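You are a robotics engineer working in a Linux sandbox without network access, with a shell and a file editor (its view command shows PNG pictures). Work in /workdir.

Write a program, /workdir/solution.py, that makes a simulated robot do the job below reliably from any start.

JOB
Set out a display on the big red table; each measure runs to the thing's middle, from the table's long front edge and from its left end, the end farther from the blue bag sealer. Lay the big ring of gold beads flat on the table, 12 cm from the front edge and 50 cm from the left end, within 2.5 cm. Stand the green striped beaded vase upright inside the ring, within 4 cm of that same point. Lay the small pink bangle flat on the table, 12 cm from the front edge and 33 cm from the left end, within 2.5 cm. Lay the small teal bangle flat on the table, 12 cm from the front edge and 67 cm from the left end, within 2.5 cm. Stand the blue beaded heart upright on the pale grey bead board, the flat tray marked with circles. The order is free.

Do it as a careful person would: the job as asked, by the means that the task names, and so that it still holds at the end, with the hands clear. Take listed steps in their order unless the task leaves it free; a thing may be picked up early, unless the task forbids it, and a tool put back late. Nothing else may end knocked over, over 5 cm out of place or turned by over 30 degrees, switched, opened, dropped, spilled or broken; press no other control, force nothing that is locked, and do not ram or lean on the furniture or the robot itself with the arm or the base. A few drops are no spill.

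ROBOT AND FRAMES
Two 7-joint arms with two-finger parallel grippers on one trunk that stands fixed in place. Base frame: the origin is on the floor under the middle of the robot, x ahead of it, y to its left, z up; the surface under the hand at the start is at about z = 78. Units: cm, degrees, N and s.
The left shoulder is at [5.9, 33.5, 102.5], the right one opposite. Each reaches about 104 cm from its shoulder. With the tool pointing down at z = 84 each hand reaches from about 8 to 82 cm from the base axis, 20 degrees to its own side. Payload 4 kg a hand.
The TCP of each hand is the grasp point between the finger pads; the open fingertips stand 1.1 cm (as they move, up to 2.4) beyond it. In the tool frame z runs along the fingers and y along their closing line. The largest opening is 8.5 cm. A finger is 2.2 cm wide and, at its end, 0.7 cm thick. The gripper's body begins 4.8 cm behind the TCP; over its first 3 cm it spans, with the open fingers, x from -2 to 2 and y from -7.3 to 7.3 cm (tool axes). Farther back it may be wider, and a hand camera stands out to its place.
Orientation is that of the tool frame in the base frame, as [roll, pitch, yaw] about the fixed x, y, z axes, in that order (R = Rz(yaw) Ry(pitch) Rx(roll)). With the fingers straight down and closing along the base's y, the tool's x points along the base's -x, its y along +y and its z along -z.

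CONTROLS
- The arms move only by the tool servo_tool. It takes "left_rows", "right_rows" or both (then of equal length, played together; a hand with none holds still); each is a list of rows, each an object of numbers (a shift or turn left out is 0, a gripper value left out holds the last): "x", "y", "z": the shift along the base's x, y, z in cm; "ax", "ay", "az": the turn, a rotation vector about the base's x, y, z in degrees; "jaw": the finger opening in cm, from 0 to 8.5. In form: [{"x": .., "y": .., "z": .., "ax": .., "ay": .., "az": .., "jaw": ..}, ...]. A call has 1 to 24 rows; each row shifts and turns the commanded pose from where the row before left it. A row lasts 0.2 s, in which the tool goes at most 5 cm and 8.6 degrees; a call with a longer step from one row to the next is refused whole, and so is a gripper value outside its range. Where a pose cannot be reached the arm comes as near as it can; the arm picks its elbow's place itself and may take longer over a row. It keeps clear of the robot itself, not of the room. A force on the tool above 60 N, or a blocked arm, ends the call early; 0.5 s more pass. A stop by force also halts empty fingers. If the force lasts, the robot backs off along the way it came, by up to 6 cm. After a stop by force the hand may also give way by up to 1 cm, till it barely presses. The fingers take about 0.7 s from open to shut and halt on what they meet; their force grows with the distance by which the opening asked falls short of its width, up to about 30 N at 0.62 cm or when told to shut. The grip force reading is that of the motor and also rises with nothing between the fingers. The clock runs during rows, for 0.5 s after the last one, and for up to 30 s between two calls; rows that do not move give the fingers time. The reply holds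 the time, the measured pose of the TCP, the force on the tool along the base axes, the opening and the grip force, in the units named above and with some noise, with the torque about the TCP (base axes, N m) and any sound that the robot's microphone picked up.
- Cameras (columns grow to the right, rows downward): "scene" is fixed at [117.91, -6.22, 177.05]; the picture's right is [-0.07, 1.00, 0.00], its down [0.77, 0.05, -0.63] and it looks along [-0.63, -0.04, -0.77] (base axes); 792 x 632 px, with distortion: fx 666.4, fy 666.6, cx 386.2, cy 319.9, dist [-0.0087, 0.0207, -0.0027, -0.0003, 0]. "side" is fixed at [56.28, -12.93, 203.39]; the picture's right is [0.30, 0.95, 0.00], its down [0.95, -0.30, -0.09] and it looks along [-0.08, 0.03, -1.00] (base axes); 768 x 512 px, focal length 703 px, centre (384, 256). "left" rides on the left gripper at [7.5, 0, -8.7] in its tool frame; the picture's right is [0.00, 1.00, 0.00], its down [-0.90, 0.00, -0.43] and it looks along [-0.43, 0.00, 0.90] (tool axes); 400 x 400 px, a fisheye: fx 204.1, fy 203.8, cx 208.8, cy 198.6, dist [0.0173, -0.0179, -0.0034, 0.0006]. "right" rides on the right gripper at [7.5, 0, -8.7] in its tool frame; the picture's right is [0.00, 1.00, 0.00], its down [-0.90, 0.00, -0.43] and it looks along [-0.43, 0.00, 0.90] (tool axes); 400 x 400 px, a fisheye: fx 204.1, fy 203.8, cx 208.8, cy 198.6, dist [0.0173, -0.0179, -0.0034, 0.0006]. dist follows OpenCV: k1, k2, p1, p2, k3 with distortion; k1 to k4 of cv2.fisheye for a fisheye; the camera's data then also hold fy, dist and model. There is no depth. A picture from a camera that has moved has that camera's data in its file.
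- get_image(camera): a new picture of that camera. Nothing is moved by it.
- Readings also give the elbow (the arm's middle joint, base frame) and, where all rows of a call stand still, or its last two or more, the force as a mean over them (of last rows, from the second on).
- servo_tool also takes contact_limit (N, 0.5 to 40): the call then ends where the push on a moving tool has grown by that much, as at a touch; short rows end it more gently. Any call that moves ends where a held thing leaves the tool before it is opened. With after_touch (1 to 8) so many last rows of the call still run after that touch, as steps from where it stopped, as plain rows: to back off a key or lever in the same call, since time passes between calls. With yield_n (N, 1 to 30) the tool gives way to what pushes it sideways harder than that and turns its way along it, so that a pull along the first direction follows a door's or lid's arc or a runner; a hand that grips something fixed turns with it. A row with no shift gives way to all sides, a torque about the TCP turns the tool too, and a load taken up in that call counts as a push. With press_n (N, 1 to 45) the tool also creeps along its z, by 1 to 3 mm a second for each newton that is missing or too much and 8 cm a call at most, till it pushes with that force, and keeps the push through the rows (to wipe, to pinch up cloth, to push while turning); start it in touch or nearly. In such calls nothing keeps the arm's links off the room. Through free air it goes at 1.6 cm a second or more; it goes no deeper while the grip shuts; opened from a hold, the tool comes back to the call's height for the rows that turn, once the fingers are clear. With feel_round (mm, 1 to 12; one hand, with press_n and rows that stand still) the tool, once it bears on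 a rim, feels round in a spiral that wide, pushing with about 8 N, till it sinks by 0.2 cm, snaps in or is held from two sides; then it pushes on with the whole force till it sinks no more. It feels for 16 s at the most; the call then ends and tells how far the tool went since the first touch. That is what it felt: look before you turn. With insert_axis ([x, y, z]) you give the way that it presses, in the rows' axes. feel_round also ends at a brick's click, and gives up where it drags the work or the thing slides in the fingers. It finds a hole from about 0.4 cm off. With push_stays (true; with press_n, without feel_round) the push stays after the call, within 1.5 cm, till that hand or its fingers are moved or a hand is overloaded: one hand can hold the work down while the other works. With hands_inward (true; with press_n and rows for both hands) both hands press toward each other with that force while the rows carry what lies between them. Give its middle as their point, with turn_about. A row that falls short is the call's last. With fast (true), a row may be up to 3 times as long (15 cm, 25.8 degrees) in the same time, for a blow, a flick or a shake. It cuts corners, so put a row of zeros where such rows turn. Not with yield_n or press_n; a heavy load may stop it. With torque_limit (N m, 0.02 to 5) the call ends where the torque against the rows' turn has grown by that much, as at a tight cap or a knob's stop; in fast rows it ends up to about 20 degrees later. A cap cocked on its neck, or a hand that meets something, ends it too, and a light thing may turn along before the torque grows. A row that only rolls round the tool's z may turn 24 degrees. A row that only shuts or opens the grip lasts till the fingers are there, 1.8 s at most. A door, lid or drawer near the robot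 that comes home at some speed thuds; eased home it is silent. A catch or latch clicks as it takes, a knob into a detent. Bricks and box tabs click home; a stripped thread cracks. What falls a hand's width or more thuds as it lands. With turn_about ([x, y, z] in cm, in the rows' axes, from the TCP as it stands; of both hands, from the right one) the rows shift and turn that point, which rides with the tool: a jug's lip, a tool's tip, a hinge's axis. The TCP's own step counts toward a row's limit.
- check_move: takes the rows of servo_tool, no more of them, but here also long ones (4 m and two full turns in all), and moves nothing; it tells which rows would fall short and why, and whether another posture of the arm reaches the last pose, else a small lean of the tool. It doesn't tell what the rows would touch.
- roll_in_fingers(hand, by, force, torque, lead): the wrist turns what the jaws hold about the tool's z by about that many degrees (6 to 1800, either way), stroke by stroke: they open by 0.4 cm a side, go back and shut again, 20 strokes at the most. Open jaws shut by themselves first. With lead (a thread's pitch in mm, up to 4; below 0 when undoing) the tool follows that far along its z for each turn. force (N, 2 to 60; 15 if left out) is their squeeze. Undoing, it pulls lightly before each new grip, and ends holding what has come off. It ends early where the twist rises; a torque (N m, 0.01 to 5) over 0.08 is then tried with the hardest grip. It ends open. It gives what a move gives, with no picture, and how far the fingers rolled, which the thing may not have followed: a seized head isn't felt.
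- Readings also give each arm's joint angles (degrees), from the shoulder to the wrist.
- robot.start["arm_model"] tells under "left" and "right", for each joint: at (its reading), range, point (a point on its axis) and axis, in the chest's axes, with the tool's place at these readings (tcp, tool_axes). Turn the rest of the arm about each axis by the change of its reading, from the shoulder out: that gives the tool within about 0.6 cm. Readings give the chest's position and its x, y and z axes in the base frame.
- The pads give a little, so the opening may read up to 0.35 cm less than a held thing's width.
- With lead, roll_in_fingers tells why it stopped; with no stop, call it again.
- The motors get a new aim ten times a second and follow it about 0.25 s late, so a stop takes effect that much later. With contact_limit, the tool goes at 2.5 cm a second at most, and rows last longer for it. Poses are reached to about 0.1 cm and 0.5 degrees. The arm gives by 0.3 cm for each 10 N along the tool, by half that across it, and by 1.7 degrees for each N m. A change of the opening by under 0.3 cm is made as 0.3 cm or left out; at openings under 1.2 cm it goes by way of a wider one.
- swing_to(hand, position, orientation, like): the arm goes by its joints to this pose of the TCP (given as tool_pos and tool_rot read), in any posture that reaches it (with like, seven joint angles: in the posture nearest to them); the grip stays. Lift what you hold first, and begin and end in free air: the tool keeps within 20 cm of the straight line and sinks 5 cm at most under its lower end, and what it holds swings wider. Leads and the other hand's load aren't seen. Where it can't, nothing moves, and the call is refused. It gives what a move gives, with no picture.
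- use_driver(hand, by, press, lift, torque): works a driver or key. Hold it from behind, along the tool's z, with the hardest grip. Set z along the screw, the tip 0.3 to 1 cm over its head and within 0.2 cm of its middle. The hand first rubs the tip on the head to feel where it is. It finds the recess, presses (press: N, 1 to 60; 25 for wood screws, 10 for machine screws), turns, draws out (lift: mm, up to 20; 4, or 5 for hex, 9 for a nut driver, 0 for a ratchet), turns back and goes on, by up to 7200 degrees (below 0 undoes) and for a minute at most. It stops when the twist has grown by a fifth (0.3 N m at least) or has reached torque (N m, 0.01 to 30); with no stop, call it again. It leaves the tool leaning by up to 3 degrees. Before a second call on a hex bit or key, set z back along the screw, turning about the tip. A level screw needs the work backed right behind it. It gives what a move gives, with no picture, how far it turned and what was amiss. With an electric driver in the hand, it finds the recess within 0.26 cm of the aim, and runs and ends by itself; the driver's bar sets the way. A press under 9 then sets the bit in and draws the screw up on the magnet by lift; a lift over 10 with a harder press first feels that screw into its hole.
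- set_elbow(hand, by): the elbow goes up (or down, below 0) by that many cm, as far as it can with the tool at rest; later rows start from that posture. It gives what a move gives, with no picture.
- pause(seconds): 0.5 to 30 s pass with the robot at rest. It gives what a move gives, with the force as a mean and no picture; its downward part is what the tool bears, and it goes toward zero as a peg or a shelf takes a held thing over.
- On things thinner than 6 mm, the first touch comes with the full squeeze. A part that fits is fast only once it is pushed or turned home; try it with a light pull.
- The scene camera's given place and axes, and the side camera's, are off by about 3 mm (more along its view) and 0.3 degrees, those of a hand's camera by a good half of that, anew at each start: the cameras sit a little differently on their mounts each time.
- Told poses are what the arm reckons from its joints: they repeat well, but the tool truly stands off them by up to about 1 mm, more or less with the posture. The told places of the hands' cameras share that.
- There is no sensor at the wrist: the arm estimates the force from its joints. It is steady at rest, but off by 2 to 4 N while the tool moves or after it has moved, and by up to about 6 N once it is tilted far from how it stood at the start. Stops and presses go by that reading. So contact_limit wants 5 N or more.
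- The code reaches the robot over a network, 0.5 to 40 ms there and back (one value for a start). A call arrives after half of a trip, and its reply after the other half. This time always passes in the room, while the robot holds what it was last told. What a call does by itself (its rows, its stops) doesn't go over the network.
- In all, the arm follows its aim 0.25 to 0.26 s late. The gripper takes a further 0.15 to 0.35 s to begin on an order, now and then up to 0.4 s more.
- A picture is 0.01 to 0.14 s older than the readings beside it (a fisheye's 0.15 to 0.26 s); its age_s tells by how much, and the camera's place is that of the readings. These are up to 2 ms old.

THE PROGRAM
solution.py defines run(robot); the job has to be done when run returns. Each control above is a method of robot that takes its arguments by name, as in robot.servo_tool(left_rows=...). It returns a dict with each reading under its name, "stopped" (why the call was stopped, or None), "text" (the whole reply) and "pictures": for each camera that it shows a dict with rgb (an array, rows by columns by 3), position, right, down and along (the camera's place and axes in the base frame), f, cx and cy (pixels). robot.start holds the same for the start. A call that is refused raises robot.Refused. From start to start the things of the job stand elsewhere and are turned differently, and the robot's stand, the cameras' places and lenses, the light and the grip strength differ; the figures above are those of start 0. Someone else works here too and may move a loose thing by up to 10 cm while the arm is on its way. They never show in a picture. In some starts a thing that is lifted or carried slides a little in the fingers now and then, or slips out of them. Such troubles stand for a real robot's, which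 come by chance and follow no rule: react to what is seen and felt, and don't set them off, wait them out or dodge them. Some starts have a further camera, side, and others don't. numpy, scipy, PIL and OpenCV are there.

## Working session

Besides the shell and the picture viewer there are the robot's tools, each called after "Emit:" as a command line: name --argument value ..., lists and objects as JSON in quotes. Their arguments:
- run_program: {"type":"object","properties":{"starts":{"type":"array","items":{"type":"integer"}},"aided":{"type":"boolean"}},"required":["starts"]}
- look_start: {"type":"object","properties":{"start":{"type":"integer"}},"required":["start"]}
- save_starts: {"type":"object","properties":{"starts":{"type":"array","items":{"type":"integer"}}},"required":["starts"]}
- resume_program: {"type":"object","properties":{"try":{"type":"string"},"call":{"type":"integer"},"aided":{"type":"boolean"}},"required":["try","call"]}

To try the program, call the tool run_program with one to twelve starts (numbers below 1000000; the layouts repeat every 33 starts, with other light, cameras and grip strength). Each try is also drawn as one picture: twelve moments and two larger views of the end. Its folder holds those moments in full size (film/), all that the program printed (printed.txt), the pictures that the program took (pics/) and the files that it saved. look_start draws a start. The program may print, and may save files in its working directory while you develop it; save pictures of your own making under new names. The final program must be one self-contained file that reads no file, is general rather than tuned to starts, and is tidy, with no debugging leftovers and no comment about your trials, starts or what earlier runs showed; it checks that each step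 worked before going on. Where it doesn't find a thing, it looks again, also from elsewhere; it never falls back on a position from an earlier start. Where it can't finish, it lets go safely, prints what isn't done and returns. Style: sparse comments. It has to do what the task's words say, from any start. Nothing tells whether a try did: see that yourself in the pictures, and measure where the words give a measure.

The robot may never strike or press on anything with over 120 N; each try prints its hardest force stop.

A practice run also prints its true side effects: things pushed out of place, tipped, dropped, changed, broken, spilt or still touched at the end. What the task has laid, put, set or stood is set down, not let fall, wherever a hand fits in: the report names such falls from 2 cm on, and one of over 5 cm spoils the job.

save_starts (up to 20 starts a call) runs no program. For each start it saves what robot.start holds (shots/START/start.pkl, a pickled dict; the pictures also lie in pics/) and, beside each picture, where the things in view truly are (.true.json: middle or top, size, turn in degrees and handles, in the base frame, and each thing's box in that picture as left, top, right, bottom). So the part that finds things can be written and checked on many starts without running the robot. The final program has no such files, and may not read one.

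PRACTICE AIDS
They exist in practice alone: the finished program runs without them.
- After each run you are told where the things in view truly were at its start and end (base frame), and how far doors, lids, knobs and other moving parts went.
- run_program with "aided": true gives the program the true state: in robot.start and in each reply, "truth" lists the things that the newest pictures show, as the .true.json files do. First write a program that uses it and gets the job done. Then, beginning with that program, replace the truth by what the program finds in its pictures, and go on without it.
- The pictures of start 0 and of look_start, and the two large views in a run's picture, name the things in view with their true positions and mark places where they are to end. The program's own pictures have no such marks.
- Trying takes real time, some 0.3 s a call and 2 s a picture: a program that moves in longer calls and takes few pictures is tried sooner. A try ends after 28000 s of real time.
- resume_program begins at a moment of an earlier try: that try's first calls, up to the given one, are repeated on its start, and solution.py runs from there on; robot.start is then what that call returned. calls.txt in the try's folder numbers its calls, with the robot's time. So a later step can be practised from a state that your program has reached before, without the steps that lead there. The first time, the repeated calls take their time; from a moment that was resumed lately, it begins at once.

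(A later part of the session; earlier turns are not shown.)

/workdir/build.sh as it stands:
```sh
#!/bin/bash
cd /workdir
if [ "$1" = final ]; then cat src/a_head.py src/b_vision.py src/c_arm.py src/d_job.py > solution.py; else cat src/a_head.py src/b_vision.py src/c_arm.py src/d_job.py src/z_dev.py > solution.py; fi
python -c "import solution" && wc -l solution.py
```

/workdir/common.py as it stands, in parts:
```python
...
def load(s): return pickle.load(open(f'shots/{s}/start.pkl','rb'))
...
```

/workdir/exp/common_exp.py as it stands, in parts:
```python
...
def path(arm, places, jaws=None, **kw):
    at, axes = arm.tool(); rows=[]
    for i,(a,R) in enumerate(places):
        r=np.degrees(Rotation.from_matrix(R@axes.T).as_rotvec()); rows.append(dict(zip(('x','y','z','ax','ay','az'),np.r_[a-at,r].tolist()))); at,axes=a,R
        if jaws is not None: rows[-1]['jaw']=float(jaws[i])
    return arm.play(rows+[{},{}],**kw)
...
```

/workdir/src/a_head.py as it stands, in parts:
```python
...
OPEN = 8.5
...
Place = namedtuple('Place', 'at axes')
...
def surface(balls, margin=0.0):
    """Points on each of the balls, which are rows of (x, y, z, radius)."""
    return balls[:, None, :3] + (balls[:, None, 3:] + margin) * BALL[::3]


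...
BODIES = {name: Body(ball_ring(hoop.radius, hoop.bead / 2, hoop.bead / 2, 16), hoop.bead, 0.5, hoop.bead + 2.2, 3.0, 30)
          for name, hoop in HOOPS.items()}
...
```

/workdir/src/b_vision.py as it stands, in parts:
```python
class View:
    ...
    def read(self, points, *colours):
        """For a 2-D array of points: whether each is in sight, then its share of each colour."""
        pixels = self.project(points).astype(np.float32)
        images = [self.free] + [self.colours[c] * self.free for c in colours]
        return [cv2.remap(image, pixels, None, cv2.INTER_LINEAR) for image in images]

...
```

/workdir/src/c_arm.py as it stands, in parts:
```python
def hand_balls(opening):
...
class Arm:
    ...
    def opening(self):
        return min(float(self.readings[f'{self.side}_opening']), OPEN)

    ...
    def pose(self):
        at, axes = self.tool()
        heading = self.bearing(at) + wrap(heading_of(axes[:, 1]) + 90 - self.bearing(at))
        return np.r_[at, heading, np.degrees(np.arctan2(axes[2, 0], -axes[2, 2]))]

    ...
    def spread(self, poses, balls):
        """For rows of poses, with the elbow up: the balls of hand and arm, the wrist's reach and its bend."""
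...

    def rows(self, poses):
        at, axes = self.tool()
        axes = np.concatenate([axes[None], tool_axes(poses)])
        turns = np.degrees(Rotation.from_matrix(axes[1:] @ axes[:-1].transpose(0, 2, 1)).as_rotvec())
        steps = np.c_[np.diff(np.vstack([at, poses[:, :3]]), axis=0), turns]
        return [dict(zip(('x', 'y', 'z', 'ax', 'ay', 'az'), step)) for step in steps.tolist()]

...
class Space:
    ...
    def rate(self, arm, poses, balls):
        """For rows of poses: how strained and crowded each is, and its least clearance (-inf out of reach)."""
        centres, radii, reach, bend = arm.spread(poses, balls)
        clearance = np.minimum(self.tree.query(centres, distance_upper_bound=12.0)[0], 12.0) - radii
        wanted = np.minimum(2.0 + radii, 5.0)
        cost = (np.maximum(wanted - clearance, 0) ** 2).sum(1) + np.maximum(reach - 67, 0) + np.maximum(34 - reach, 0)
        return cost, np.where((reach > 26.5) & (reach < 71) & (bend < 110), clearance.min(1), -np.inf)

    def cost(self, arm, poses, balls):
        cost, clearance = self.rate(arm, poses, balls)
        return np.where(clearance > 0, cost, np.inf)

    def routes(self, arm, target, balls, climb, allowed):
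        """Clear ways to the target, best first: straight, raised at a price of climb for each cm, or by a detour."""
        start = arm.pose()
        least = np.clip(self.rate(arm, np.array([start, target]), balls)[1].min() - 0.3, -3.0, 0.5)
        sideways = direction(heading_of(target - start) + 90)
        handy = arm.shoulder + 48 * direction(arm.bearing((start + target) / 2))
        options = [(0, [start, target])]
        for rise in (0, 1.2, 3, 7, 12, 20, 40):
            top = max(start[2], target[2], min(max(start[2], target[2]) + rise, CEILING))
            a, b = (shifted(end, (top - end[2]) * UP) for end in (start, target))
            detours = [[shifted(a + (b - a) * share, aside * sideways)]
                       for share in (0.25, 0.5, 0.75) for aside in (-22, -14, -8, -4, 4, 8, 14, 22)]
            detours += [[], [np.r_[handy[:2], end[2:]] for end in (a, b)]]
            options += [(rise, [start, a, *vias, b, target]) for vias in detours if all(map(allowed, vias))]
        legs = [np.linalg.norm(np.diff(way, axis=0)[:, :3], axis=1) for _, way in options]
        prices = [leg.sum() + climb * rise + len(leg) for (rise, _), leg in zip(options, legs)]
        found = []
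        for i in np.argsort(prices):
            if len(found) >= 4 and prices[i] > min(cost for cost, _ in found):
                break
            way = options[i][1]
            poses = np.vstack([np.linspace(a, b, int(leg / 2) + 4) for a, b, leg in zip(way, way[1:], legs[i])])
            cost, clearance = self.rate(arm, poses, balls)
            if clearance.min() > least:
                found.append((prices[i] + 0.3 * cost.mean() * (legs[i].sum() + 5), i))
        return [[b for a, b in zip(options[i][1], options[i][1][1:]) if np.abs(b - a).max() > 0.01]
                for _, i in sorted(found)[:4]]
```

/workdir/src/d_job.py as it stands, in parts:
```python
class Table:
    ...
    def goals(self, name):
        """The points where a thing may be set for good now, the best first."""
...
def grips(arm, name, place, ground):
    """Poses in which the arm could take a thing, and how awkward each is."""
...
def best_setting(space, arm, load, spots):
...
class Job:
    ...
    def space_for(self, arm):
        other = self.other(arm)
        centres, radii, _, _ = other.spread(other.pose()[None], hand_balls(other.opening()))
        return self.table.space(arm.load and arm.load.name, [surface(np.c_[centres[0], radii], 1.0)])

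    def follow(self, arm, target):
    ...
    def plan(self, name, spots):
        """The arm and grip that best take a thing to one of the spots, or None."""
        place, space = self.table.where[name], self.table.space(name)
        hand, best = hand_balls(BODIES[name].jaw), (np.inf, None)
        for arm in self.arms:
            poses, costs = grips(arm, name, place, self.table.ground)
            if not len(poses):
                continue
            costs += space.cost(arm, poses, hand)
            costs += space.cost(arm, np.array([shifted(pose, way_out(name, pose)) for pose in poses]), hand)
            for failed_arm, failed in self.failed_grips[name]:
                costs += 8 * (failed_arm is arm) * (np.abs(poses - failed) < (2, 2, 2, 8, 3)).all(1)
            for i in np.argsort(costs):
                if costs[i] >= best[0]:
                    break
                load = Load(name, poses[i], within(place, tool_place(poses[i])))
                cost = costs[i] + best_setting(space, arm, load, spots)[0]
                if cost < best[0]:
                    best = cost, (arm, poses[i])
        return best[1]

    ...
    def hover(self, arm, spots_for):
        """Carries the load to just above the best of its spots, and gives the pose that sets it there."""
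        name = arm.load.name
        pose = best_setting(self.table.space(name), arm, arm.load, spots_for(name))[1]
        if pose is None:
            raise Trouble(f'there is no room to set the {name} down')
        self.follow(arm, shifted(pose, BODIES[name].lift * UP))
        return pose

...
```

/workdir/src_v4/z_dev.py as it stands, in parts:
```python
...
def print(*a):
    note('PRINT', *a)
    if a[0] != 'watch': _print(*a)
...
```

Emit:
run_program --starts '[97,98,99,100,101,102,103,104,105,106,107,108]' --aided true

```text
start 97: the program ran to its end; ended at 348 s after 213 calls; force stops 0; side effects: none; picture: runs/039_start97/film.png
truly, at the start (base frame, cm): bead ring middle [48.2, -7.8, 79.0], turned 3.0 degrees; threading table front edge top [47.5, -9.0, 78.0], turned -90.0 degrees; striped beaded vase middle [53.8, -61.2, 93.4], turned -48.0 degrees; bead bangle middle [78.2, 0.0, 79.1], turned -90.0 degrees; bead bangle middle [78.7, -10.0, 79.1], turned -90.0 degrees; beaded heart middle [54.1, 46.5, 83.4], turned 174.0 degrees; bead board top [78.2, -5.0, 78.5], turned -90.0 degrees; beaded duck middle [71.1, 21.6, 81.7], turned -110.0 degrees; bag sealer time dial middle [67.1, -38.5, 83.2], turned to 0.0 degrees (shut 0.0, open 180.0); jar lid middle [75.2, -28.5, 87.4], turned -90.0 degrees; thread spool middle [75.2, 14.0, 80.2], turned -90.0 degrees; screw-top jar middle [75.2, -28.5, 82.9], turned -90.0 degrees; bead cup middle [75.2, 30.0, 81.8], turned -90.0 degrees
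truly, at the end (base frame, cm): bead ring middle [46.9, 6.5, 79.0], turned 14.0 degrees; threading table front edge top [47.5, -9.0, 78.0], turned -90.0 degrees; striped beaded vase middle [47.1, 6.6, 93.4], turned 26.0 degrees; bead bangle middle [47.0, 23.5, 78.6], turned -64.0 degrees; bead bangle middle [46.8, -10.4, 78.6], turned -131.0 degrees; beaded heart middle [77.9, -5.0, 83.9], turned 151.0 degrees; bead board top [78.2, -5.0, 78.5], turned -90.0 degrees; bag sealer time dial middle [67.1, -38.5, 83.2], turned to 0.0 degrees (shut 0.0, open 180.0); jar lid middle [75.2, -28.5, 87.4], turned -90.0 degrees
truly, parts that move: bag sealer time dial turns from 0 (shut) to 180 (open) degrees: 0 at the start, 0 to 0 on the way, 0 at the end; bag sealer power switch turns from -28 (shut) to 28 (open) degrees: -28 at the start, -28 to -28 on the way, -28 at the end; bead gauge power switch turns from -28 (shut) to 28 (open) degrees: -28 at the start, -28 to -28 on the way, -28 at the end; bead spinner power switch turns from -28 (shut) to 28 (open) degrees: -28 at the start, -28 to -28 on the way, -28 at the end; counting scale tare button slides from 0 (shut) to 2 (open) mm: -0 at the start, -0 to -0 on the way, -0 at the end; bag sealer arm turns from -13 (shut) to 0 (open) degrees: -13 at the start, -13 to -13 on the way, -13 at the end
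The display is set out.

start 98: the program ran to its end; ended at 374 s after 242 calls; force stops 0; side effects: none; picture: runs/039_start98/film.png
truly, at the start (base frame, cm): bead ring middle [55.2, -13.9, 79.0], turned 42.0 degrees; threading table front edge top [52.5, -9.0, 78.0], turned -90.0 degrees; striped beaded vase middle [45.7, -41.6, 93.4], turned -179.0 degrees; bead bangle middle [75.9, 0.0, 79.1], turned -90.0 degrees; bead bangle middle [76.4, -10.0, 79.1], turned -90.0 degrees; beaded heart middle [51.8, 42.5, 83.4], turned 155.0 degrees; bead board top [75.9, -5.0, 78.5], turned -90.0 degrees; jar lid middle [72.9, -28.5, 87.4], turned -90.0 degrees; beaded duck middle [68.8, 21.5, 81.7], turned -110.0 degrees; screw-top jar middle [72.9, -28.5, 82.9], turned -90.0 degrees
truly, at the end (base frame, cm): bead ring middle [52.4, 5.9, 79.0], turned 60.0 degrees; threading table front edge top [52.5, -9.0, 78.0], turned -90.0 degrees; striped beaded vase middle [52.4, 6.0, 93.4], turned -119.0 degrees; bead bangle middle [52.0, 23.1, 78.6], turned -77.0 degrees; bead bangle middle [52.0, -10.8, 78.6], turned -85.0 degrees; beaded heart middle [75.8, -4.9, 83.9], turned -28.0 degrees; bead board top [75.9, -5.0, 78.5], turned -90.0 degrees; jar lid middle [72.9, -28.5, 87.4], turned -90.0 degrees
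truly, parts that move: bag sealer time dial turns from 0 (shut) to 180 (open) degrees: 0 at the start, 0 to 0 on the way, 0 at the end; counting scale tare button slides from 0 (shut) to 2 (open) mm: -0 at the start, -0 to -0 on the way, -0 at the end; bead spinner power switch turns from -28 (shut) to 28 (open) degrees: -28 at the start, -28 to -28 on the way, -28 at the end; bag sealer power switch turns from -28 (shut) to 28 (open) degrees: -28 at the start, -28 to -28 on the way, -28 at the end
the heart slipped
The display is set out.

start 99: the program ran to its end; ended at 396 s after 259 calls; force stops 0; side effects: none; picture: runs/039_start99/film.png
truly, at the start (base frame, cm): bead ring middle [44.6, -12.8, 79.0], turned -168.0 degrees; threading table front edge top [47.5, -9.0, 78.0], turned -90.0 degrees; striped beaded vase middle [52.4, -35.6, 93.4], turned -55.0 degrees; bead bangle middle [69.8, 0.0, 79.1], turned -90.0 degrees; bead bangle middle [70.3, -10.0, 79.1], turned -90.0 degrees; beaded heart middle [37.9, 33.9, 83.4], turned -90.0 degrees; bead board top [69.8, -5.0, 78.5], turned -90.0 degrees; beaded duck middle [62.7, 21.5, 81.7], turned -110.0 degrees; bead cup middle [66.8, 30.0, 81.8], turned -90.0 degrees; jar lid middle [66.8, -28.5, 87.4], turned -90.0 degrees; thread spool middle [66.8, 14.0, 80.2], turned -90.0 degrees; bead cup middle [68.8, 39.0, 81.8], turned -90.0 degrees; screw-top jar middle [66.8, -28.5, 82.9], turned -90.0 degrees; beaded pen pot middle [71.8, -22.0, 82.3], turned -90.0 degrees; bead board middle [69.8, -5.0, 78.6], turned -90.0 degrees; beading needle middle [76.8, 18.5, 78.9], turned -90.0 degrees
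truly, at the end (base frame, cm): bead ring middle [46.9, 5.7, 79.0], turned -153.0 degrees; threading table front edge top [47.5, -9.0, 78.0], turned -90.0 degrees; striped beaded vase middle [47.0, 5.8, 93.4], turned -43.0 degrees; bead bangle middle [47.1, 23.0, 78.6], turned -24.0 degrees; bead bangle middle [47.1, -11.1, 78.6], turned -116.0 degrees; beaded heart middle [69.8, -5.1, 83.9], turned -155.0 degrees; bead board top [69.8, -5.0, 78.5], turned -90.0 degrees; jar lid middle [66.8, -28.5, 87.4], turned -90.0 degrees; screw-top jar middle [66.8, -28.5, 82.9], turned -90.0 degrees; bag sealer time dial middle [67.1, -38.5, 83.2], turned to 0.0 degrees (shut 0.0, open 180.0); beaded duck middle [62.7, 21.5, 81.7], turned -110.0 degrees; bead cup middle [66.8, 30.0, 81.8], turned -90.0 degrees
truly, parts that move: counting scale tare button slides from 0 (shut) to 2 (open) mm: -0 at the start, -0 to -0 on the way, -0 at the end; bag sealer time dial turns from 0 (shut) to 180 (open) degrees: 0 at the start, 0 to 0 on the way, 0 at the end; bag sealer power switch turns from -28 (shut) to 28 (open) degrees: -28 at the start, -28 to -28 on the way, -28 at the end; bag sealer arm turns from -13 (shut) to 0 (open) degrees: -13 at the start, -13 to -13 on the way, -13 at the end
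the right arm finds no clear way
the hand met something on its way to the vase
The display is set out.

start 100: the program ran to its end; ended at 342 s after 211 calls; force stops 0; side effects: none; picture: runs/039_start100/film.png
truly, at the start (base frame, cm): bead ring middle [57.3, -18.7, 79.0], turned -4.0 degrees; threading table front edge top [57.5, -9.0, 78.0], turned -90.0 degrees; striped beaded vase middle [53.6, -64.4, 93.4], turned 111.0 degrees; bead bangle middle [81.4, 0.0, 79.1], turned -90.0 degrees; bead bangle middle [81.9, -10.0, 79.1], turned -90.0 degrees; beaded heart middle [60.6, 35.5, 83.4], turned 169.0 degrees; bead board top [81.4, -5.0, 78.5], turned -90.0 degrees
truly, at the end (base frame, cm): bead ring middle [56.9, 6.4, 79.0], turned 18.0 degrees; threading table front edge top [57.5, -9.0, 78.0], turned -90.0 degrees; striped beaded vase middle [57.0, 6.8, 93.4], turned -178.0 degrees; bead bangle middle [57.1, 23.3, 78.6], turned -18.0 degrees; bead bangle middle [57.0, -10.7, 78.6], turned -115.0 degrees; beaded heart middle [81.1, -4.9, 83.9], turned 140.0 degrees; bead board top [81.4, -5.0, 78.5], turned -90.0 degrees
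truly, parts that move: bag sealer power switch turns from -28 (shut) to 28 (open) degrees: -28 at the start, -28 to -28 on the way, -28 at the end; bag sealer time dial turns from 0 (shut) to 180 (open) degrees: 0 at the start, 0 to 0 on the way, 0 at the end; counting scale tare button slides from 0 (shut) to 2 (open) mm: -0 at the start, -0 to -0 on the way, -0 at the end; bead spinner power switch turns from -28 (shut) to 28 (open) degrees: -28 at the start, -28 to -28 on the way, -28 at the end
The display is set out.

start 101: the program ran to its end; ended at 322 s after 208 calls; force stops 0; side effects: none; picture: runs/039_start101/film.png
truly, at the start (base frame, cm): bead ring middle [43.0, -13.7, 79.0], turned -74.0 degrees; threading table front edge top [47.5, -9.0, 78.0], turned -90.0 degrees; striped beaded vase middle [53.2, -63.0, 93.4], turned -78.0 degrees; bead bangle middle [71.6, 0.0, 79.1], turned -90.0 degrees; bead bangle middle [72.1, -10.0, 79.1], turned -90.0 degrees; beaded heart middle [48.4, 41.4, 83.4], turned 62.0 degrees; bead board top [71.6, -5.0, 78.5], turned -90.0 degrees; jar lid middle [68.6, -28.5, 87.4], turned -90.0 degrees; beaded duck middle [64.5, 21.6, 81.7], turned -110.0 degrees; screw-top jar middle [68.6, -28.5, 82.9], turned -90.0 degrees; thread spool middle [68.6, 14.0, 80.2], turned -90.0 degrees; beaded pen pot middle [73.6, -22.0, 82.3], turned -90.0 degrees; bag sealer time dial middle [67.1, -38.5, 83.2], turned to 0.0 degrees (shut 0.0, open 180.0); bead cup middle [68.6, 30.0, 81.8], turned -90.0 degrees; bead board middle [71.6, -5.0, 78.6], turned -90.0 degrees
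truly, at the end (base frame, cm): bead ring middle [46.8, 6.4, 79.0], turned -54.0 degrees; threading table front edge top [47.5, -9.0, 78.0], turned -90.0 degrees; striped beaded vase middle [47.1, 6.6, 93.4], turned -13.0 degrees; bead bangle middle [47.1, 23.7, 78.6], turned -78.0 degrees; bead bangle middle [47.1, -10.5, 78.6], turned -136.0 degrees; beaded heart middle [70.7, -4.8, 83.9], turned -30.0 degrees; bead board top [71.6, -5.0, 78.5], turned -90.0 degrees; jar lid middle [68.6, -28.5, 87.4], turned -90.0 degrees; bag sealer time dial middle [67.1, -38.5, 83.2], turned to 0.0 degrees (shut 0.0, open 180.0); screw-top jar middle [68.6, -28.5, 82.9], turned -90.0 degrees; beaded duck middle [64.5, 21.6, 81.7], turned -110.0 degrees; bead cup middle [68.6, 30.0, 81.8], turned -90.0 degrees
truly, parts that move: bag sealer time dial turns from 0 (shut) to 180 (open) degrees: 0 at the start, 0 to 0 on the way, 0 at the end; bag sealer power switch turns from -28 (shut) to 28 (open) degrees: -28 at the start, -28 to -28 on the way, -28 at the end; counting scale tare button slides from 0 (shut) to 2 (open) mm: -0 at the start, -0 to -0 on the way, -0 at the end; bead spinner power switch turns from -28 (shut) to 28 (open) degrees: -28 at the start, -28 to -28 on the way, -28 at the end; bag sealer arm turns from -13 (shut) to 0 (open) degrees: -13 at the start, -13 to -13 on the way, -13 at the end
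The display is set out.

start 102: the program ran to its end; ended at 341 s after 208 calls; force stops 0; side effects: none; picture: runs/039_start102/film.png
truly, at the start (base frame, cm): bead ring middle [57.2, -19.0, 79.0], turned 53.0 degrees; threading table front edge top [52.5, -14.0, 78.0], turned -90.0 degrees; striped beaded vase middle [56.3, -59.7, 93.4], turned 175.0 degrees; bead bangle middle [82.8, -5.0, 79.1], turned -90.0 degrees; bead bangle middle [83.3, -15.0, 79.1], turned -90.0 degrees; beaded heart middle [58.8, 37.2, 83.4], turned 23.0 degrees; bead board top [82.8, -10.0, 78.5], turned -90.0 degrees; beaded duck middle [75.7, 16.5, 81.7], turned -110.0 degrees
truly, at the end (base frame, cm): bead ring middle [52.0, 1.2, 79.0], turned 77.0 degrees; threading table front edge top [52.5, -14.0, 78.0], turned -90.0 degrees; striped beaded vase middle [52.0, 1.6, 93.4], turned -121.0 degrees; bead bangle middle [52.3, 17.9, 78.6], turned -69.0 degrees; bead bangle middle [51.9, -16.1, 78.6], turned -151.0 degrees; beaded heart middle [82.4, -9.8, 83.9], turned -30.0 degrees; bead board top [82.8, -10.0, 78.5], turned -90.0 degrees
truly, parts that move: bag sealer power switch turns from -28 (shut) to 28 (open) degrees: -28 at the start, -28 to -28 on the way, -28 at the end; bag sealer time dial turns from 0 (shut) to 180 (open) degrees: 0 at the start, 0 to 0 on the way, 0 at the end; bead gauge power switch turns from -28 (shut) to 28 (open) degrees: -28 at the start, -28 to -28 on the way, -28 at the end; bead spinner power switch turns from -28 (shut) to 28 (open) degrees: -28 at the start, -28 to -28 on the way, -28 at the end; counting scale tare button slides from 0 (shut) to 2 (open) mm: -0 at the start, -0 to -0 on the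 way, -0 at the end; bag sealer arm turns from -13 (shut) to 0 (open) degrees: -13 at the start, -13 to -13 on the way, -13 at the end
The display is set out.

start 103: the program ran to its end; ended at 319 s after 215 calls; force stops 0; side effects: none; picture: runs/039_start103/film.png
truly, at the start (base frame, cm): bead ring middle [56.1, -16.0, 79.0], turned -58.0 degrees; threading table front edge top [52.5, -14.0, 78.0], turned -90.0 degrees; striped beaded vase middle [45.9, -51.9, 93.4], turned -5.0 degrees; bead bangle middle [76.6, -5.0, 79.1], turned -90.0 degrees; bead bangle middle [77.1, -15.0, 79.1], turned -90.0 degrees; beaded heart middle [46.9, 36.1, 83.4], turned -123.0 degrees; bead board top [76.6, -10.0, 78.5], turned -90.0 degrees; beaded duck middle [69.5, 16.5, 81.7], turned -110.0 degrees; thread spool middle [73.6, 9.0, 80.2], turned -90.0 degrees; bead cup middle [73.6, 25.0, 81.8], turned -90.0 degrees; jar lid middle [73.6, -33.5, 87.4], turned -90.0 degrees
truly, at the end (base frame, cm): bead ring middle [52.0, 1.7, 79.0], turned -43.0 degrees; threading table front edge top [52.5, -14.0, 78.0], turned -90.0 degrees; striped beaded vase middle [51.9, 2.2, 93.4], turned 57.0 degrees; bead bangle middle [52.1, 18.3, 78.6], turned -64.0 degrees; bead bangle middle [52.0, -15.6, 78.6], turned -102.0 degrees; beaded heart middle [76.0, -9.8, 83.9], turned -157.0 degrees; bead board top [76.6, -10.0, 78.5], turned -90.0 degrees; jar lid middle [73.6, -33.5, 87.4], turned -90.0 degrees
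truly, parts that move: bag sealer time dial turns from 0 (shut) to 180 (open) degrees: 0 at the start, 0 to 0 on the way, 0 at the end; counting scale tare button slides from 0 (shut) to 2 (open) mm: -0 at the start, -0 to -0 on the way, -0 at the end; bead spinner power switch turns from -28 (shut) to 28 (open) degrees: -28 at the start, -28 to -28 on the way, -28 at the end; bag sealer power switch turns from -28 (shut) to 28 (open) degrees: -28 at the start, -28 to -28 on the way, -28 at the end
the right arm finds no clear way
The display is set out.

start 104: the program ran to its end; ended at 216 s after 147 calls; force stops 0; side effects: none; picture: runs/039_start104/film.png
truly, at the start (base frame, cm): bead ring middle [44.2, -9.6, 79.0], turned 54.0 degrees; threading table front edge top [47.5, -9.0, 78.0], turned -90.0 degrees; striped beaded vase middle [45.5, -37.6, 93.4], turned -169.0 degrees; bead bangle middle [75.0, 2.0, 79.1], turned -90.0 degrees; bead bangle middle [75.5, -8.0, 79.1], turned -90.0 degrees; beaded heart middle [43.0, 40.0, 83.4], turned -162.0 degrees; bead board top [75.0, -3.0, 78.5], turned -90.0 degrees; beaded duck middle [67.9, 23.5, 81.7], turned -110.0 degrees; jar lid middle [72.0, -26.5, 87.4], turned -90.0 degrees; thread spool middle [72.0, 16.0, 80.2], turned -90.0 degrees; bead cup middle [72.0, 32.0, 81.8], turned -90.0 degrees
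truly, at the end (base frame, cm): bead ring middle [47.0, 5.9, 79.0], turned 69.0 degrees; threading table front edge top [47.5, -9.0, 78.0], turned -90.0 degrees; striped beaded vase middle [45.5, -37.6, 93.4], turned -169.0 degrees; bead bangle middle [47.0, 23.2, 78.6], turned -86.0 degrees; bead bangle middle [47.3, -10.8, 78.6], turned -127.0 degrees; beaded heart middle [73.2, 0.2, 83.9], turned 154.0 degrees; bead board top [75.0, -3.0, 78.5], turned -90.0 degrees; bead board middle [75.0, -3.0, 78.6], turned -90.0 degrees; large bead middle [86.3, 1.0, 78.9], turned -90.0 degrees; large bead middle [87.5, -3.0, 79.0], turned -90.0 degrees; thread spool middle [72.0, 16.0, 80.2], turned -90.0 degrees; large bead middle [87.5, 5.0, 78.8], turned -90.0 degrees; beaded pen pot middle [77.0, -20.0, 82.3], turned -90.0 degrees; bead gauge power switch middle [96.3, -7.0, 82.2], turned to -28.0 degrees (shut -28.0, open 28.0); beaded duck middle [67.9, 23.5, 81.7], turned -110.0 degrees; jar lid middle [72.0, -26.5, 87.4], turned -90.0 degrees
truly, parts that move: bag sealer time dial turns from 0 (shut) to 180 (open) degrees: 0 at the start, 0 to 0 on the way, 0 at the end; bead gauge power switch turns from -28 (shut) to 28 (open) degrees: -28 at the start, -28 to -28 on the way, -28 at the end; bead spinner power switch turns from -28 (shut) to 28 (open) degrees: -28 at the start, -28 to -28 on the way, -28 at the end; counting scale tare button slides from 0 (shut) to 2 (open) mm: -0 at the start, -0 to -0 on the way, -0 at the end
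the left arm finds no clear way
the left arm finds no clear way
the left arm finds no clear way
the left arm finds no clear way
the left arm finds no clear way
the left arm finds no clear way
the left arm finds no clear way
the left arm finds no clear way
the left arm finds no clear way
the left arm finds no clear way
the left arm finds no clear way
the left arm finds no clear way
the left arm finds no clear way
the left arm finds no clear way
the left arm finds no clear way
the left arm finds no clear way
the left arm finds no clear way
the left arm finds no clear way
the left arm finds no clear way
the left arm finds no clear way
the left arm finds no clear way
the left arm finds no clear way
Not done: stand the vase in the ring

start 105: the program ran to its end; ended at 433 s after 288 calls; force stops 0; side effects: none; picture: runs/039_start105/film.png
truly, at the start (base frame, cm): bead ring middle [45.8, -20.5, 79.0], turned 91.0 degrees; threading table front edge top [52.5, -14.0, 78.0], turned -90.0 degrees; striped beaded vase middle [54.7, -39.5, 93.4], turned 31.0 degrees; bead bangle middle [82.9, -5.0, 79.1], turned -90.0 degrees; bead bangle middle [83.4, -15.0, 79.1], turned -90.0 degrees; beaded heart middle [64.3, 28.3, 83.4], turned 175.0 degrees; bead board top [82.9, -10.0, 78.5], turned -90.0 degrees; jar lid middle [79.9, -33.5, 87.4], turned -90.0 degrees; bag sealer time dial middle [72.1, -43.5, 83.2], turned to 0.0 degrees (shut 0.0, open 180.0); screw-top jar middle [79.9, -33.5, 82.9], turned -90.0 degrees; beaded duck middle [75.8, 16.5, 81.7], turned -110.0 degrees; beaded pen pot middle [84.9, -27.0, 82.3], turned -90.0 degrees; thread spool middle [79.9, 9.0, 80.2], turned -90.0 degrees
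truly, at the end (base frame, cm): bead ring middle [51.5, 0.9, 79.0], turned 100.0 degrees; threading table front edge top [52.5, -14.0, 78.0], turned -90.0 degrees; striped beaded vase middle [52.1, 0.5, 93.4], turned 75.0 degrees; bead bangle middle [51.9, 18.2, 78.6], turned -62.0 degrees; bead bangle middle [52.0, -15.9, 78.6], turned -117.0 degrees; beaded heart middle [82.2, -9.9, 83.9], turned 150.0 degrees; bead board top [82.9, -10.0, 78.5], turned -90.0 degrees
truly, parts that move: bag sealer time dial turns from 0 (shut) to 180 (open) degrees: 0 at the start, 0 to 0 on the way, 0 at the end; bead spinner power switch turns from -28 (shut) to 28 (open) degrees: -28 at the start, -28 to -28 on the way, -28 at the end; bead gauge power switch turns from -28 (shut) to 28 (open) degrees: -28 at the start, -28 to -28 on the way, -28 at the end; counting scale tare button slides from 0 (shut) to 2 (open) mm: -0 at the start, -0 to -0 on the way, -0 at the end; bag sealer power switch turns from -28 (shut) to 28 (open) degrees: -28 at the start, -28 to -28 on the way, -28 at the end; bag sealer arm turns from -13 (shut) to 0 (open) degrees: -13 at the start, -13 to -13 on the way, -13 at the end
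the heart slipped
the heart slipped
the heart slipped
The display is set out.

start 106: the program ran to its end; ended at 314 s after 208 calls; force stops 0; side effects: none; picture: runs/039_start106/film.png
truly, at the start (base frame, cm): bead ring middle [47.1, -12.1, 79.0], turned 108.0 degrees; threading table front edge top [47.5, -9.0, 78.0], turned -90.0 degrees; striped beaded vase middle [55.1, -40.2, 93.4], turned -45.0 degrees; bead bangle middle [75.0, 3.7, 79.1], turned -90.0 degrees; bead bangle middle [75.5, -6.3, 79.1], turned -90.0 degrees; beaded heart middle [56.0, 42.1, 83.4], turned -151.0 degrees; bead board top [75.0, -1.3, 78.5], turned -90.0 degrees; jar lid middle [72.0, -24.8, 87.4], turned -90.0 degrees; beaded duck middle [67.9, 25.2, 81.7], turned -110.0 degrees; screw-top jar middle [72.0, -24.8, 82.9], turned -90.0 degrees; bag sealer time dial middle [67.1, -38.5, 83.2], turned to 0.0 degrees (shut 0.0, open 180.0); thread spool middle [72.0, 17.7, 80.2], turned -90.0 degrees; beaded pen pot middle [77.0, -18.3, 82.3], turned -90.0 degrees; bead cup middle [72.0, 33.7, 81.8], turned -90.0 degrees
truly, at the end (base frame, cm): bead ring middle [46.8, 6.2, 79.0], turned 126.0 degrees; threading table front edge top [47.5, -9.0, 78.0], turned -90.0 degrees; striped beaded vase middle [47.0, 6.4, 93.4], turned 7.0 degrees; bead bangle middle [46.8, 23.1, 78.6], turned -62.0 degrees; bead bangle middle [46.7, -10.9, 78.6], turned -116.0 degrees; beaded heart middle [74.4, -0.9, 83.9], turned 152.0 degrees; bead board top [75.0, -1.3, 78.5], turned -90.0 degrees; jar lid middle [72.0, -24.8, 87.4], turned -90.0 degrees; bag sealer time dial middle [67.1, -38.5, 83.2], turned to 0.0 degrees (shut 0.0, open 180.0); beaded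 duck middle [67.9, 25.2, 81.7], turned -110.0 degrees
truly, parts that move: bag sealer time dial turns from 0 (shut) to 180 (open) degrees: 0 at the start, 0 to 0 on the way, 0 at the end; bag sealer power switch turns from -28 (shut) to 28 (open) degrees: -28 at the start, -28 to -28 on the way, -28 at the end; bead gauge power switch turns from -28 (shut) to 28 (open) degrees: -28 at the start, -28 to -28 on the way, -28 at the end; counting scale tare button slides from 0 (shut) to 2 (open) mm: -0 at the start, -0 to -0 on the way, -0 at the end; bead spinner power switch turns from -28 (shut) to 28 (open) degrees: -28 at the start, -28 to -28 on the way, -28 at the end; bag sealer arm turns from -13 (shut) to 0 (open) degrees: -13 at the start, -13 to -13 on the way, -13 at the end
The display is set out.

start 107: the program ran to its end; ended at 322 s after 208 calls; force stops 0; side effects: none; picture: runs/039_start107/film.png
truly, at the start (base frame, cm): bead ring middle [49.2, -11.6, 79.0], turned -179.0 degrees; threading table front edge top [52.5, -14.0, 78.0], turned -90.0 degrees; striped beaded vase middle [51.5, -61.6, 93.4], turned 136.0 degrees; bead bangle middle [73.9, -5.0, 79.1], turned -90.0 degrees; bead bangle middle [74.4, -15.0, 79.1], turned -90.0 degrees; beaded heart middle [52.9, 38.6, 83.4], turned -44.0 degrees; bead board top [73.9, -10.0, 78.5], turned -90.0 degrees; jar lid middle [70.9, -33.5, 87.4], turned -90.0 degrees; screw-top jar middle [70.9, -33.5, 82.9], turned -90.0 degrees; bag sealer time dial middle [72.1, -43.5, 83.2], turned to 0.0 degrees (shut 0.0, open 180.0); beaded pen pot middle [75.9, -27.0, 82.3], turned -90.0 degrees; bead board middle [73.9, -10.0, 78.6], turned -90.0 degrees
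truly, at the end (base frame, cm): bead ring middle [52.2, 1.1, 79.0], turned -170.0 degrees; threading table front edge top [52.5, -14.0, 78.0], turned -90.0 degrees; striped beaded vase middle [52.2, 1.2, 93.4], turned -156.0 degrees; bead bangle middle [51.9, 17.9, 78.6], turned -95.0 degrees; bead bangle middle [52.0, -16.0, 78.6], turned -103.0 degrees; beaded heart middle [73.9, -9.9, 83.9], turned -33.0 degrees; bead board top [73.9, -10.0, 78.5], turned -90.0 degrees; jar lid middle [70.9, -33.5, 87.4], turned -90.0 degrees; screw-top jar middle [70.9, -33.5, 82.9], turned -90.0 degrees
truly, parts that move: bag sealer time dial turns from 0 (shut) to 180 (open) degrees: 0 at the start, 0 to 0 on the way, 0 at the end; bag sealer power switch turns from -28 (shut) to 28 (open) degrees: -28 at the start, -28 to -28 on the way, -28 at the end; bead gauge power switch turns from -28 (shut) to 28 (open) degrees: -28 at the start, -28 to -28 on the way, -28 at the end; counting scale tare button slides from 0 (shut) to 2 (open) mm: -0 at the start, -0 to -0 on the way, -0 at the end; bag sealer arm turns from -13 (shut) to 0 (open) degrees: -13 at the start, -13 to -13 on the way, -13 at the end
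The display is set out.

start 108: the program ran to its end; ended at 317 s after 201 calls; force stops 0; side effects: none; picture: runs/039_start108/film.png
truly, at the start (base frame, cm): bead ring middle [49.1, -9.8, 79.0], turned -162.0 degrees; threading table front edge top [47.5, -4.0, 78.0], turned -90.0 degrees; striped beaded vase middle [46.5, -54.5, 93.4], turned 72.0 degrees; bead bangle middle [78.5, 5.0, 79.1], turned -90.0 degrees; bead bangle middle [79.0, -5.0, 79.1], turned -90.0 degrees; beaded heart middle [40.2, 42.9, 83.4], turned 101.0 degrees; bead board top [78.5, 0.0, 78.5], turned -90.0 degrees; jar lid middle [75.5, -23.5, 87.4], turned -90.0 degrees; bag sealer time dial middle [67.1, -33.5, 83.2], turned to 0.0 degrees (shut 0.0, open 180.0); screw-top jar middle [75.5, -23.5, 82.9], turned -90.0 degrees; beaded duck middle [71.4, 26.5, 81.7], turned -110.0 degrees
truly, at the end (base frame, cm): bead ring middle [47.4, 10.9, 79.0], turned -148.0 degrees; threading table front edge top [47.5, -4.0, 78.0], turned -90.0 degrees; striped beaded vase middle [47.1, 11.0, 93.4], turned 146.0 degrees; bead bangle middle [47.3, 28.2, 78.6], turned -17.0 degrees; bead bangle middle [47.2, -6.0, 78.6], turned -129.0 degrees; beaded heart middle [78.4, 0.0, 83.9], turned 156.0 degrees; bead board top [78.6, 0.1, 78.5], turned -90.0 degrees; bag sealer time dial middle [67.1, -33.5, 83.2], turned to 0.0 degrees (shut 0.0, open 180.0); jar lid middle [75.5, -23.5, 87.4], turned -90.0 degrees
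truly, parts that move: bag sealer time dial turns from 0 (shut) to 180 (open) degrees: 0 at the start, 0 to 0 on the way, 0 at the end; bag sealer power switch turns from -28 (shut) to 28 (open) degrees: -28 at the start, -28 to -28 on the way, -28 at the end; bead gauge power switch turns from -28 (shut) to 28 (open) degrees: -28 at the start, -28 to -28 on the way, -28 at the end; bead spinner power switch turns from -28 (shut) to 28 (open) degrees: -28 at the start, -28 to -28 on the way, -28 at the end; counting scale tare button slides from 0 (shut) to 2 (open) mm: -0 at the start, -0 to -0 on the way, -0 at the end; bag sealer arm turns from -13 (shut) to 0 (open) degrees: -13 at the start, -13 to -13 on the way, -13 at the end
The display is set out.
```

```bash
cd /workdir; grep -v "find\| pic " runs/039_start104/out.txt | cut -c1-260 | sed -e 's/ o .* q / q /' | awk '/PRINT/{c++} c<2' | tail -14; echo; grep -v " pic " runs/039_start99/out.txt | cut -c1-240 | grep -B9 -A3 "PRINT the hand met"; grep -B4 "PRINT the right" runs/039_start99/out.txt runs/039_start103/out.txt -h | cut -c1-200| sed -e 's/ o .* q / q /'
```

```text
133 servo l t=196 [59.43 18.55 88.68 -5.8  13.7 ] q [1, 36, -25, 93, 26, 43, -31] put>follow 
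134 servo l t=198 [61.73 15.43 88.69 -9.12 13.7 ] q [4, 39, -25, 87, 26, 46, -29] put>follow 
135 servo l t=200 [ 64.    12.42  88.68 -12.5   13.8 ] q [6, 43, -27, 80, 28, 50, -28] put>follow 
136 servo l t=202 [ 66.31   9.33  88.72 -16.05  14.1 ] q [8, 47, -28, 72, 28, 53, -24] put>follow 
137 servo l t=203 [ 68.65   6.25  88.83 -19.72  13.7 ] q [11, 52, -28, 62, 28, 58, -20] put>follow 
138 servo l t=205 [ 70.96   3.16  88.8  -22.55  13.7 ] q [14, 57, -29, 51, 28, 63, -16] put>follow 
139 servo l t=207 [ 73.22   0.15  88.82 -26.55  13.5 ] q [18, 63, -29, 37, 28, 70, -9] put>follow 
143 servo l t=209 [ 73.22   0.2   88.92 -26.58  14.2 ] q [18, 62, -29, 39, 28, 69, -10] put>follow 
144 servo l t=211 [ 73.42   0.09  86.38 -26.05  13.8 ] q [18, 64, -28, 40, 28, 67, -10] put stopped in row 8 (left hand): the force on the tool changed by as much
145 servo l t=212 [ 73.42   0.09  86.37 -26.05  13.8 ] q [18, 64, -28, 40, 28, 67, -10] put>release 
146 servo l t=214 [ 73.42   0.09  86.37 -26.05  13.8 ] q [18, 64, -28, 40, 28, 67, -10] put>release 
147 servo l t=216 [ 73.4    0.08  93.43 -26.05  13.8 ] q [20, 62, -28, 31, 26, 77, -8] put>release 
PRINT Not done: stand the vase in the ring
CORNER [35.39 55.85 78.  ] WHERE {'vase': array([ 45.51, -37.32,  78.  ]), 'heart': array([73.5,  0. , 78.5]), 'board': array([75., -3., 78.]), 'ring': array([47.29,  5.67, 78.  ]), 'pink': array([47.35, 23.1 , 78.  ]), 'teal': array([ 47.25, -10.51,  78.  ])}

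   PLAN vase ('right', array([ 52.43, -35.44, 103.7 ,  52.61,  90.  ])) 0.0s
196 servo r t=272 [ 43.98 -11.95 120.96  29.7    7.9 ] o 8.5 F [-0.6, -2.5, 0.9] q [19, 13, -14, 63, 3, 97, -2] take>change_posture>follow 
197 swing r t=282 [ 43.98 -11.96 120.99  84.2   89.92] o 8.5 F [3.8, 3.9, -2.5] q [-18, 18, -2, 115, 97, -96, -47] take>change_posture 
199 servo r t=286 [ 44.55 -45.83 115.73  53.1   90.  ] o 8.5 F [1.3, 4.6, -0.9] q [-62, 30, 0, 107, 109, -107, -40] take>follow 
     find vase (array([ 52.22, -35.49,  78.  ]), '0', 'up')
201 servo r t=292 [ 44.55 -45.77 103.66  52.6   90.  ] o 8.5 F [0.9, 5.0, 1.4] q [-62, 45, 0, 112, 113, -100, -22] take 
     find vase (array([ 52.67, -34.82,  78.  ]), '0', 'up')
203 servo r t=294 [ 44.9  -45.24 103.67  52.5   90.  ] o 8.5 F [1.1, 5.1, -0.5] q [-61, 44, 0, 112, 112, -99, -22] take stopped in row 4 (right hand): the force on the tool changed by as muc
204 servo r t=295 [ 45.48 -44.44 103.63  52.6   90.  ] o 8.5 F [1.5, 3.9, -2.4] q [-60, 44, 0, 113, 111, -98, -21] take stopped in row 5 (right hand): the force on the tool changed by as muc
PRINT the hand met something on its way to the vase
205 servo r t=298 [ 37.68 -54.81 103.68  52.6   90.  ] o 8.5 F [0.3, 3.2, 0.2] q [-80, 49, -8, 99, 125, -104, -30] let_go>release 
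207 servo r t=303 [ 44.   -11.96 120.98  84.5   90.02] o 8.5 F [3.1, 1.3, -1.9] q [-39, 22, -31, 114, 101, -86, -49] survey>change_posture>follow 
208 swing r t=313 [ 44.03 -11.99 120.99  29.17   8.1 ] o 8.5 F [-2.0, 1.6, -0.6] q [27, 12, -2, 63, 1, 97, 0] survey>change_posture 
     find heart (array([37.74, 34.24, 78.  ]), '90', 'up')
123 servo r t=178 [37.73 33.81 85.92 89.63 16.  ] q [54, 61, -24, 46, 16, 61, 21] take 
124 pic 37 right take
125 servo r t=180 [37.7  33.84 88.35 89.63 16.  ] q [54, 60, -24, 44, 15, 64, 21] take 
PRINT the right arm finds no clear way
--
     find heart (array([46.92, 36.43, 78.  ]), '57', 'up')
   PLAN heart ('right', array([46.72, 36.12, 85.82, 57.45, 24.  ])) 0.7s
109 servo l t=155 [ 45.99  30.06 119.07   0.07   9.6 ] q [0, 6, -6, 75, 1, 90, -5] take>follow 
110 check right hand would fall short: row 1 (row 1: the arm would meet the other arm; short by 4.8 cm and 4.0 degrees; no clear posture reaches the last pose from here; it does with the tool turned b
PRINT the right arm finds no clear way
```

```bash
cd /workdir; python - <<'E'
def rep(p,a,b):
    s=open(p).read(); assert s.count(a)==1,(p,a); open(p,'w').write(s.replace(a,b))
p='src/d_job.py'
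rep(p,"""        \"\"\"For rows of poses: how strained and crowded each is, and its least clearance (-inf out of reach).\"\"\"""",
"""        \"\"\"For rows of poses: how strained and crowded each is, its least clearance, and whether it is in reach.\"\"\"""")
rep(p,"""        return cost, np.where((reach > 26.5) & (reach < 71) & (bend < 110), clearance.min(1), -np.inf)
""","""        return cost, clearance.min(1), (reach > 26.5) & (reach < 71) & (bend < 110)
""")
rep(p,"""        cost, clearance = self.rate(arm, poses, balls)
        return np.where(clearance > 0, cost, np.inf)
""","""        cost, clearance, in_reach = self.rate(arm, poses, balls)
        return np.where(in_reach & (clearance > 0), cost, np.inf)
""")
rep(p,"""        least = np.clip(self.rate(arm, np.array([start, target]), balls)[1].min() - 0.3, -3.0, 0.5)
""","""        at_ends = self.rate(arm, np.array([start, target]), balls)[1] - 0.3
        least = np.clip(at_ends.min(), -3.0, 0.5)
""")
rep(p,"""            cost, clearance = self.rate(arm, poses, balls)
            if clearance.min() > least:
""","""            cost, clearance, in_reach = self.rate(arm, poses, balls)
            leaving = np.linalg.norm((poses - start)[:, :3], axis=1) < 6
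            if np.where(leaving, clearance > min(least, at_ends[0]), in_reach & (clearance > least)).all():
""")
rep(p,"""        other = self.other(arm)
        centres, radii, _, _ = other.spread(other.pose()[None], hand_balls(other.opening()))
        return self.table.space(arm.load and arm.load.name, [surface(np.c_[centres[0], radii], 1.0)])
""","""        other = self.other(arm)
        return self.table.space(arm.load and arm.load.name, [other.bulk(other.pose())])
""")
rep(p,"""        place, space = self.table.where[name], self.table.space(name)
        hand, best = hand_balls(BODIES[name].jaw), (np.inf, None)
        for arm in self.arms:
            poses, costs = grips(arm, name, place, self.table.ground)
            if not len(poses):
                continue
""","""        place, hand, best = self.table.where[name], hand_balls(BODIES[name].jaw), (np.inf, None)
        for arm, other in itertools.permutations(self.arms):
            poses, costs = grips(arm, name, place, self.table.ground)
            if not len(poses):
                continue
            space = self.table.space(name, [other.bulk(other.lookout)])
""")
rep(p,"best_setting(self.table.space(name), arm, arm.load, spots_for(name))[1]","best_setting(self.space_for(arm), arm, arm.load, spots_for(name))[1]")
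rep('src/c_arm.py',"""    def rows(self, poses):
""","""    def bulk(self, pose):
        centres, radii, _, _ = self.spread(pose[None], hand_balls(OPEN))
        return surface(np.c_[centres[0], radii], 1.0)

    def rows(self, poses):
""")
E
./build.sh; cat > t44.py <<'E'
# replans all logged plans with the present code
from tv import *
import os
class R: 
    Refused=Exception; start={}
n=0;ch=0
for d in [d for p in sys.argv[1].split(',') for d in sorted(glob.glob('runs/'+p+'*'))]:
    if not os.path.exists(d+'/calls.pkl'): continue
    C=pickle.load(open(d+'/calls.pkl','rb')); old=[l.split() for l in open(d+'/out.txt') if 'PLAN' in l]
    seen=set()
    for c,o in zip([c for c in C if c[0]=='plan'],old):
        if c[1] in seen: continue
        seen.add(c[1]); j=Job(R); T=j.table; S=c[2]
        T.where={k:Place(*v) for k,v in S['where'].items()}; T.clutter=S['clutter'].astype(float); T.corner=Place(*S['corner'])
        p=j.plan(c[1],T.goals(c[1])); n+=1
        a=None if p is None else p[0].side
        if a is None or a not in o[2]: print(d[5:],c[1],' '.join(o[2:])[:70],'->',p and (a,p[1]))
print(n)
E
export OMP_NUM_THREADS=1; python t44.py 032,033,039,015,014; grep -h " 90\. \|89\.9\|90\.0" runs/03[239]*/out.txt | grep " take stopped" | awk '{print $3,$5,$6,$7,$8,$9}' | wc -l;  grep -l "way to the vase" runs/*/out.txt
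```

```text
1265 solution.py
015_start78 pink ('left', array([ 79.88, 3.57, 81.34, -12.37, 24. ])) 0.2s -> ('right', array([77.08,  2.66, 81.24, 36.6 , 28.  ]))
279
2
runs/015_start74/out.txt
runs/039_start99/out.txtTraceback (most recent call last):
  File "<stdin>", line 4, in <module>
  File "<stdin>", line 2, in rep
AssertionError: ('src/d_job.py', '        """For rows of poses: how strained and crowded each is, and its least clearance (-inf out of reach)."""')
```

```bash
cd /workdir; cat > rp.py <<'E'
import glob
def rep(a,b):
    hits=[p for p in glob.glob('/workdir/src/[a-d]*.py') if a in open(p).read()]
    assert len(hits)==1 and open(hits[0]).read().count(a)==1,(hits,a)
    s=open(hits[0]).read(); open(hits[0],'w').write(s.replace(a,b))
E
python - <<'E'
from rp import rep
rep("""        \"\"\"For rows of poses: how strained and crowded each is, and its least clearance (-inf out of reach).\"\"\"""",
"""        \"\"\"For rows of poses: how strained and crowded each is, its least clearance, and whether it is in reach.\"\"\"""")
rep("""        return cost, np.where((reach > 26.5) & (reach < 71) & (bend < 110), clearance.min(1), -np.inf)
""","""        return cost, clearance.min(1), (reach > 26.5) & (reach < 71) & (bend < 110)
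""")
rep("""        cost, clearance = self.rate(arm, poses, balls)
        return np.where(clearance > 0, cost, np.inf)
""","""        cost, clearance, in_reach = self.rate(arm, poses, balls)
        return np.where(in_reach & (clearance > 0), cost, np.inf)
""")
rep("""        least = np.clip(self.rate(arm, np.array([start, target]), balls)[1].min() - 0.3, -3.0, 0.5)
""","""        at_ends = self.rate(arm, np.array([start, target]), balls)[1] - 0.3
        least = np.clip(at_ends.min(), -3.0, 0.5)
""")
rep("""            cost, clearance = self.rate(arm, poses, balls)
            if clearance.min() > least:
""","""            cost, clearance, in_reach = self.rate(arm, poses, balls)
            leaving = np.linalg.norm((poses - start)[:, :3], axis=1) < 6
            if np.where(leaving, clearance > min(least, at_ends[0]), in_reach & (clearance > least)).all():
""")
rep("""        centres, radii, _, _ = other.spread(other.pose()[None], hand_balls(other.opening()))
        return self.table.space(arm.load and arm.load.name, [surface(np.c_[centres[0], radii], 1.0)])
""","""        return self.table.space(arm.load and arm.load.name, [other.bulk(other.pose())])
""")
rep("""        place, space = self.table.where[name], self.table.space(name)
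        hand, best = hand_balls(BODIES[name].jaw), (np.inf, None)
        for arm in self.arms:
            poses, costs = grips(arm, name, place, self.table.ground)
            if not len(poses):
                continue
""","""        place, hand, best = self.table.where[name], hand_balls(BODIES[name].jaw), (np.inf, None)
        for arm, other in itertools.permutations(self.arms):
            poses, costs = grips(arm, name, place, self.table.ground)
            if not len(poses):
                continue
            space = self.table.space(name, [other.bulk(other.lookout)])
""")
rep("best_setting(self.table.space(name), arm, arm.load, spots_for(name))[1]","best_setting(self.space_for(arm), arm, arm.load, spots_for(name))[1]")
rep("""    def rows(self, poses):
""","""    def bulk(self, pose):
        centres, radii, _, _ = self.spread(pose[None], hand_balls(OPEN))
        return surface(np.c_[centres[0], radii], 1.0)

    def rows(self, poses):
""")
E
./build.sh; export OMP_NUM_THREADS=1; python t44.py 032,033,039,015,014
```

```text
1270 solution.py
032_start71 vase ('left', array([ 45.38, -37.35, 103.7 , -105.87, 90. ])) 0.0s -> ('right', array([ 45.38, -37.35, 103.7 ,  59.44,  90.  ]))
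032_start72 ring ('left', array([ 50.6 , -16.8 , 80.46, -53.49, 4. ])) 0.1s -> ('right', array([ 50.68, -23.93,  80.49,  54.15,   0.  ]))
032_start85 ring ('left', array([ 46.99, -15.86, 80.39, -43.47, 0. ])) 0.3s -> ('right', array([ 47.01, -24.55,  80.49,  43.77,   0.  ]))
033_start93 heart ('right', array([49. , 29.47, 85.83, 12.19, 22. ])) 0.3s -> ('left', array([48.98, 29.46, 85.82, 12.19, 24.  ]))
033_start94 heart ('right', array([43.99, 38.33, 85.69, 94.68, 40. ])) 0.6s -> ('left', array([43.98, 38.4 , 85.75, 94.68, 34.  ]))
033_start95 ring ('left', array([ 47.36, -15.68, 80.49, -43.1 , 0. ])) 0.1s -> ('right', array([ 46.43, -25.16,  80.49,  31.78,   0.  ]))
039_start101 pink ('right', array([69.34, 2.79, 81.21, 39.2 , 16. ])) 0.1s -> ('left', array([ 69.36,  -2.22,  81.21, -38.8 ,  16.  ]))
039_start103 heart ('right', array([46.72, 36.12, 85.82, 57.45, 24. ])) 0.7s -> ('left', array([46.73, 36.15, 85.83, 57.45, 22.  ]))
039_start98 pink ('right', array([73.78, 2.71, 81.23, 37.64, 20. ])) 0.1s -> ('left', array([ 73.79,  -2.36,  81.23, -37.4 ,  20.  ]))
039_start99 heart ('right', array([37.99, 33.6 , 85.87, 89.61, 16. ])) 0.3s -> ('left', array([ 38.  ,  34.15,  85.85, -90.39,  20.  ]))
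015_start71 vase ('left', array([ 45.38, -37.38, 103.7 , -105.88, 90. ])) 0.0s -> ('right', array([ 45.38, -37.38, 103.7 ,  59.39,  90.  ]))
015_start72 ring ('left', array([ 50.59, -16.8 , 80.66, -53.49, 4. ])) 0.1s -> ('right', array([ 50.67, -23.93,  80.49,  54.16,   0.  ]))
015_start76 vase ('left', array([ 43.58, -41. , 103.7 , -108.17, 90. ])) 0.0s -> ('right', array([ 43.58, -41.  , 103.7 ,  53.75,  90.  ]))
015_start78 pink ('left', array([ 79.88, 3.57, 81.34, -12.37, 24. ])) 0.2s -> ('right', array([77.08,  2.66, 81.24, 36.6 , 28.  ]))
014_start71 vase ('left', array([ 45.4 , -37.37, 103.7 , -105.87, 90. ])) 0.0s -> ('right', array([ 45.4 , -37.37, 103.7 ,  59.41,  90.  ]))
014_start72 ring ('left', array([ 50.61, -16.79, 80.66, -53.47, 4. ])) 0.1s -> ('right', array([ 50.69, -23.91,  80.49,  54.17,   0.  ]))
279
```

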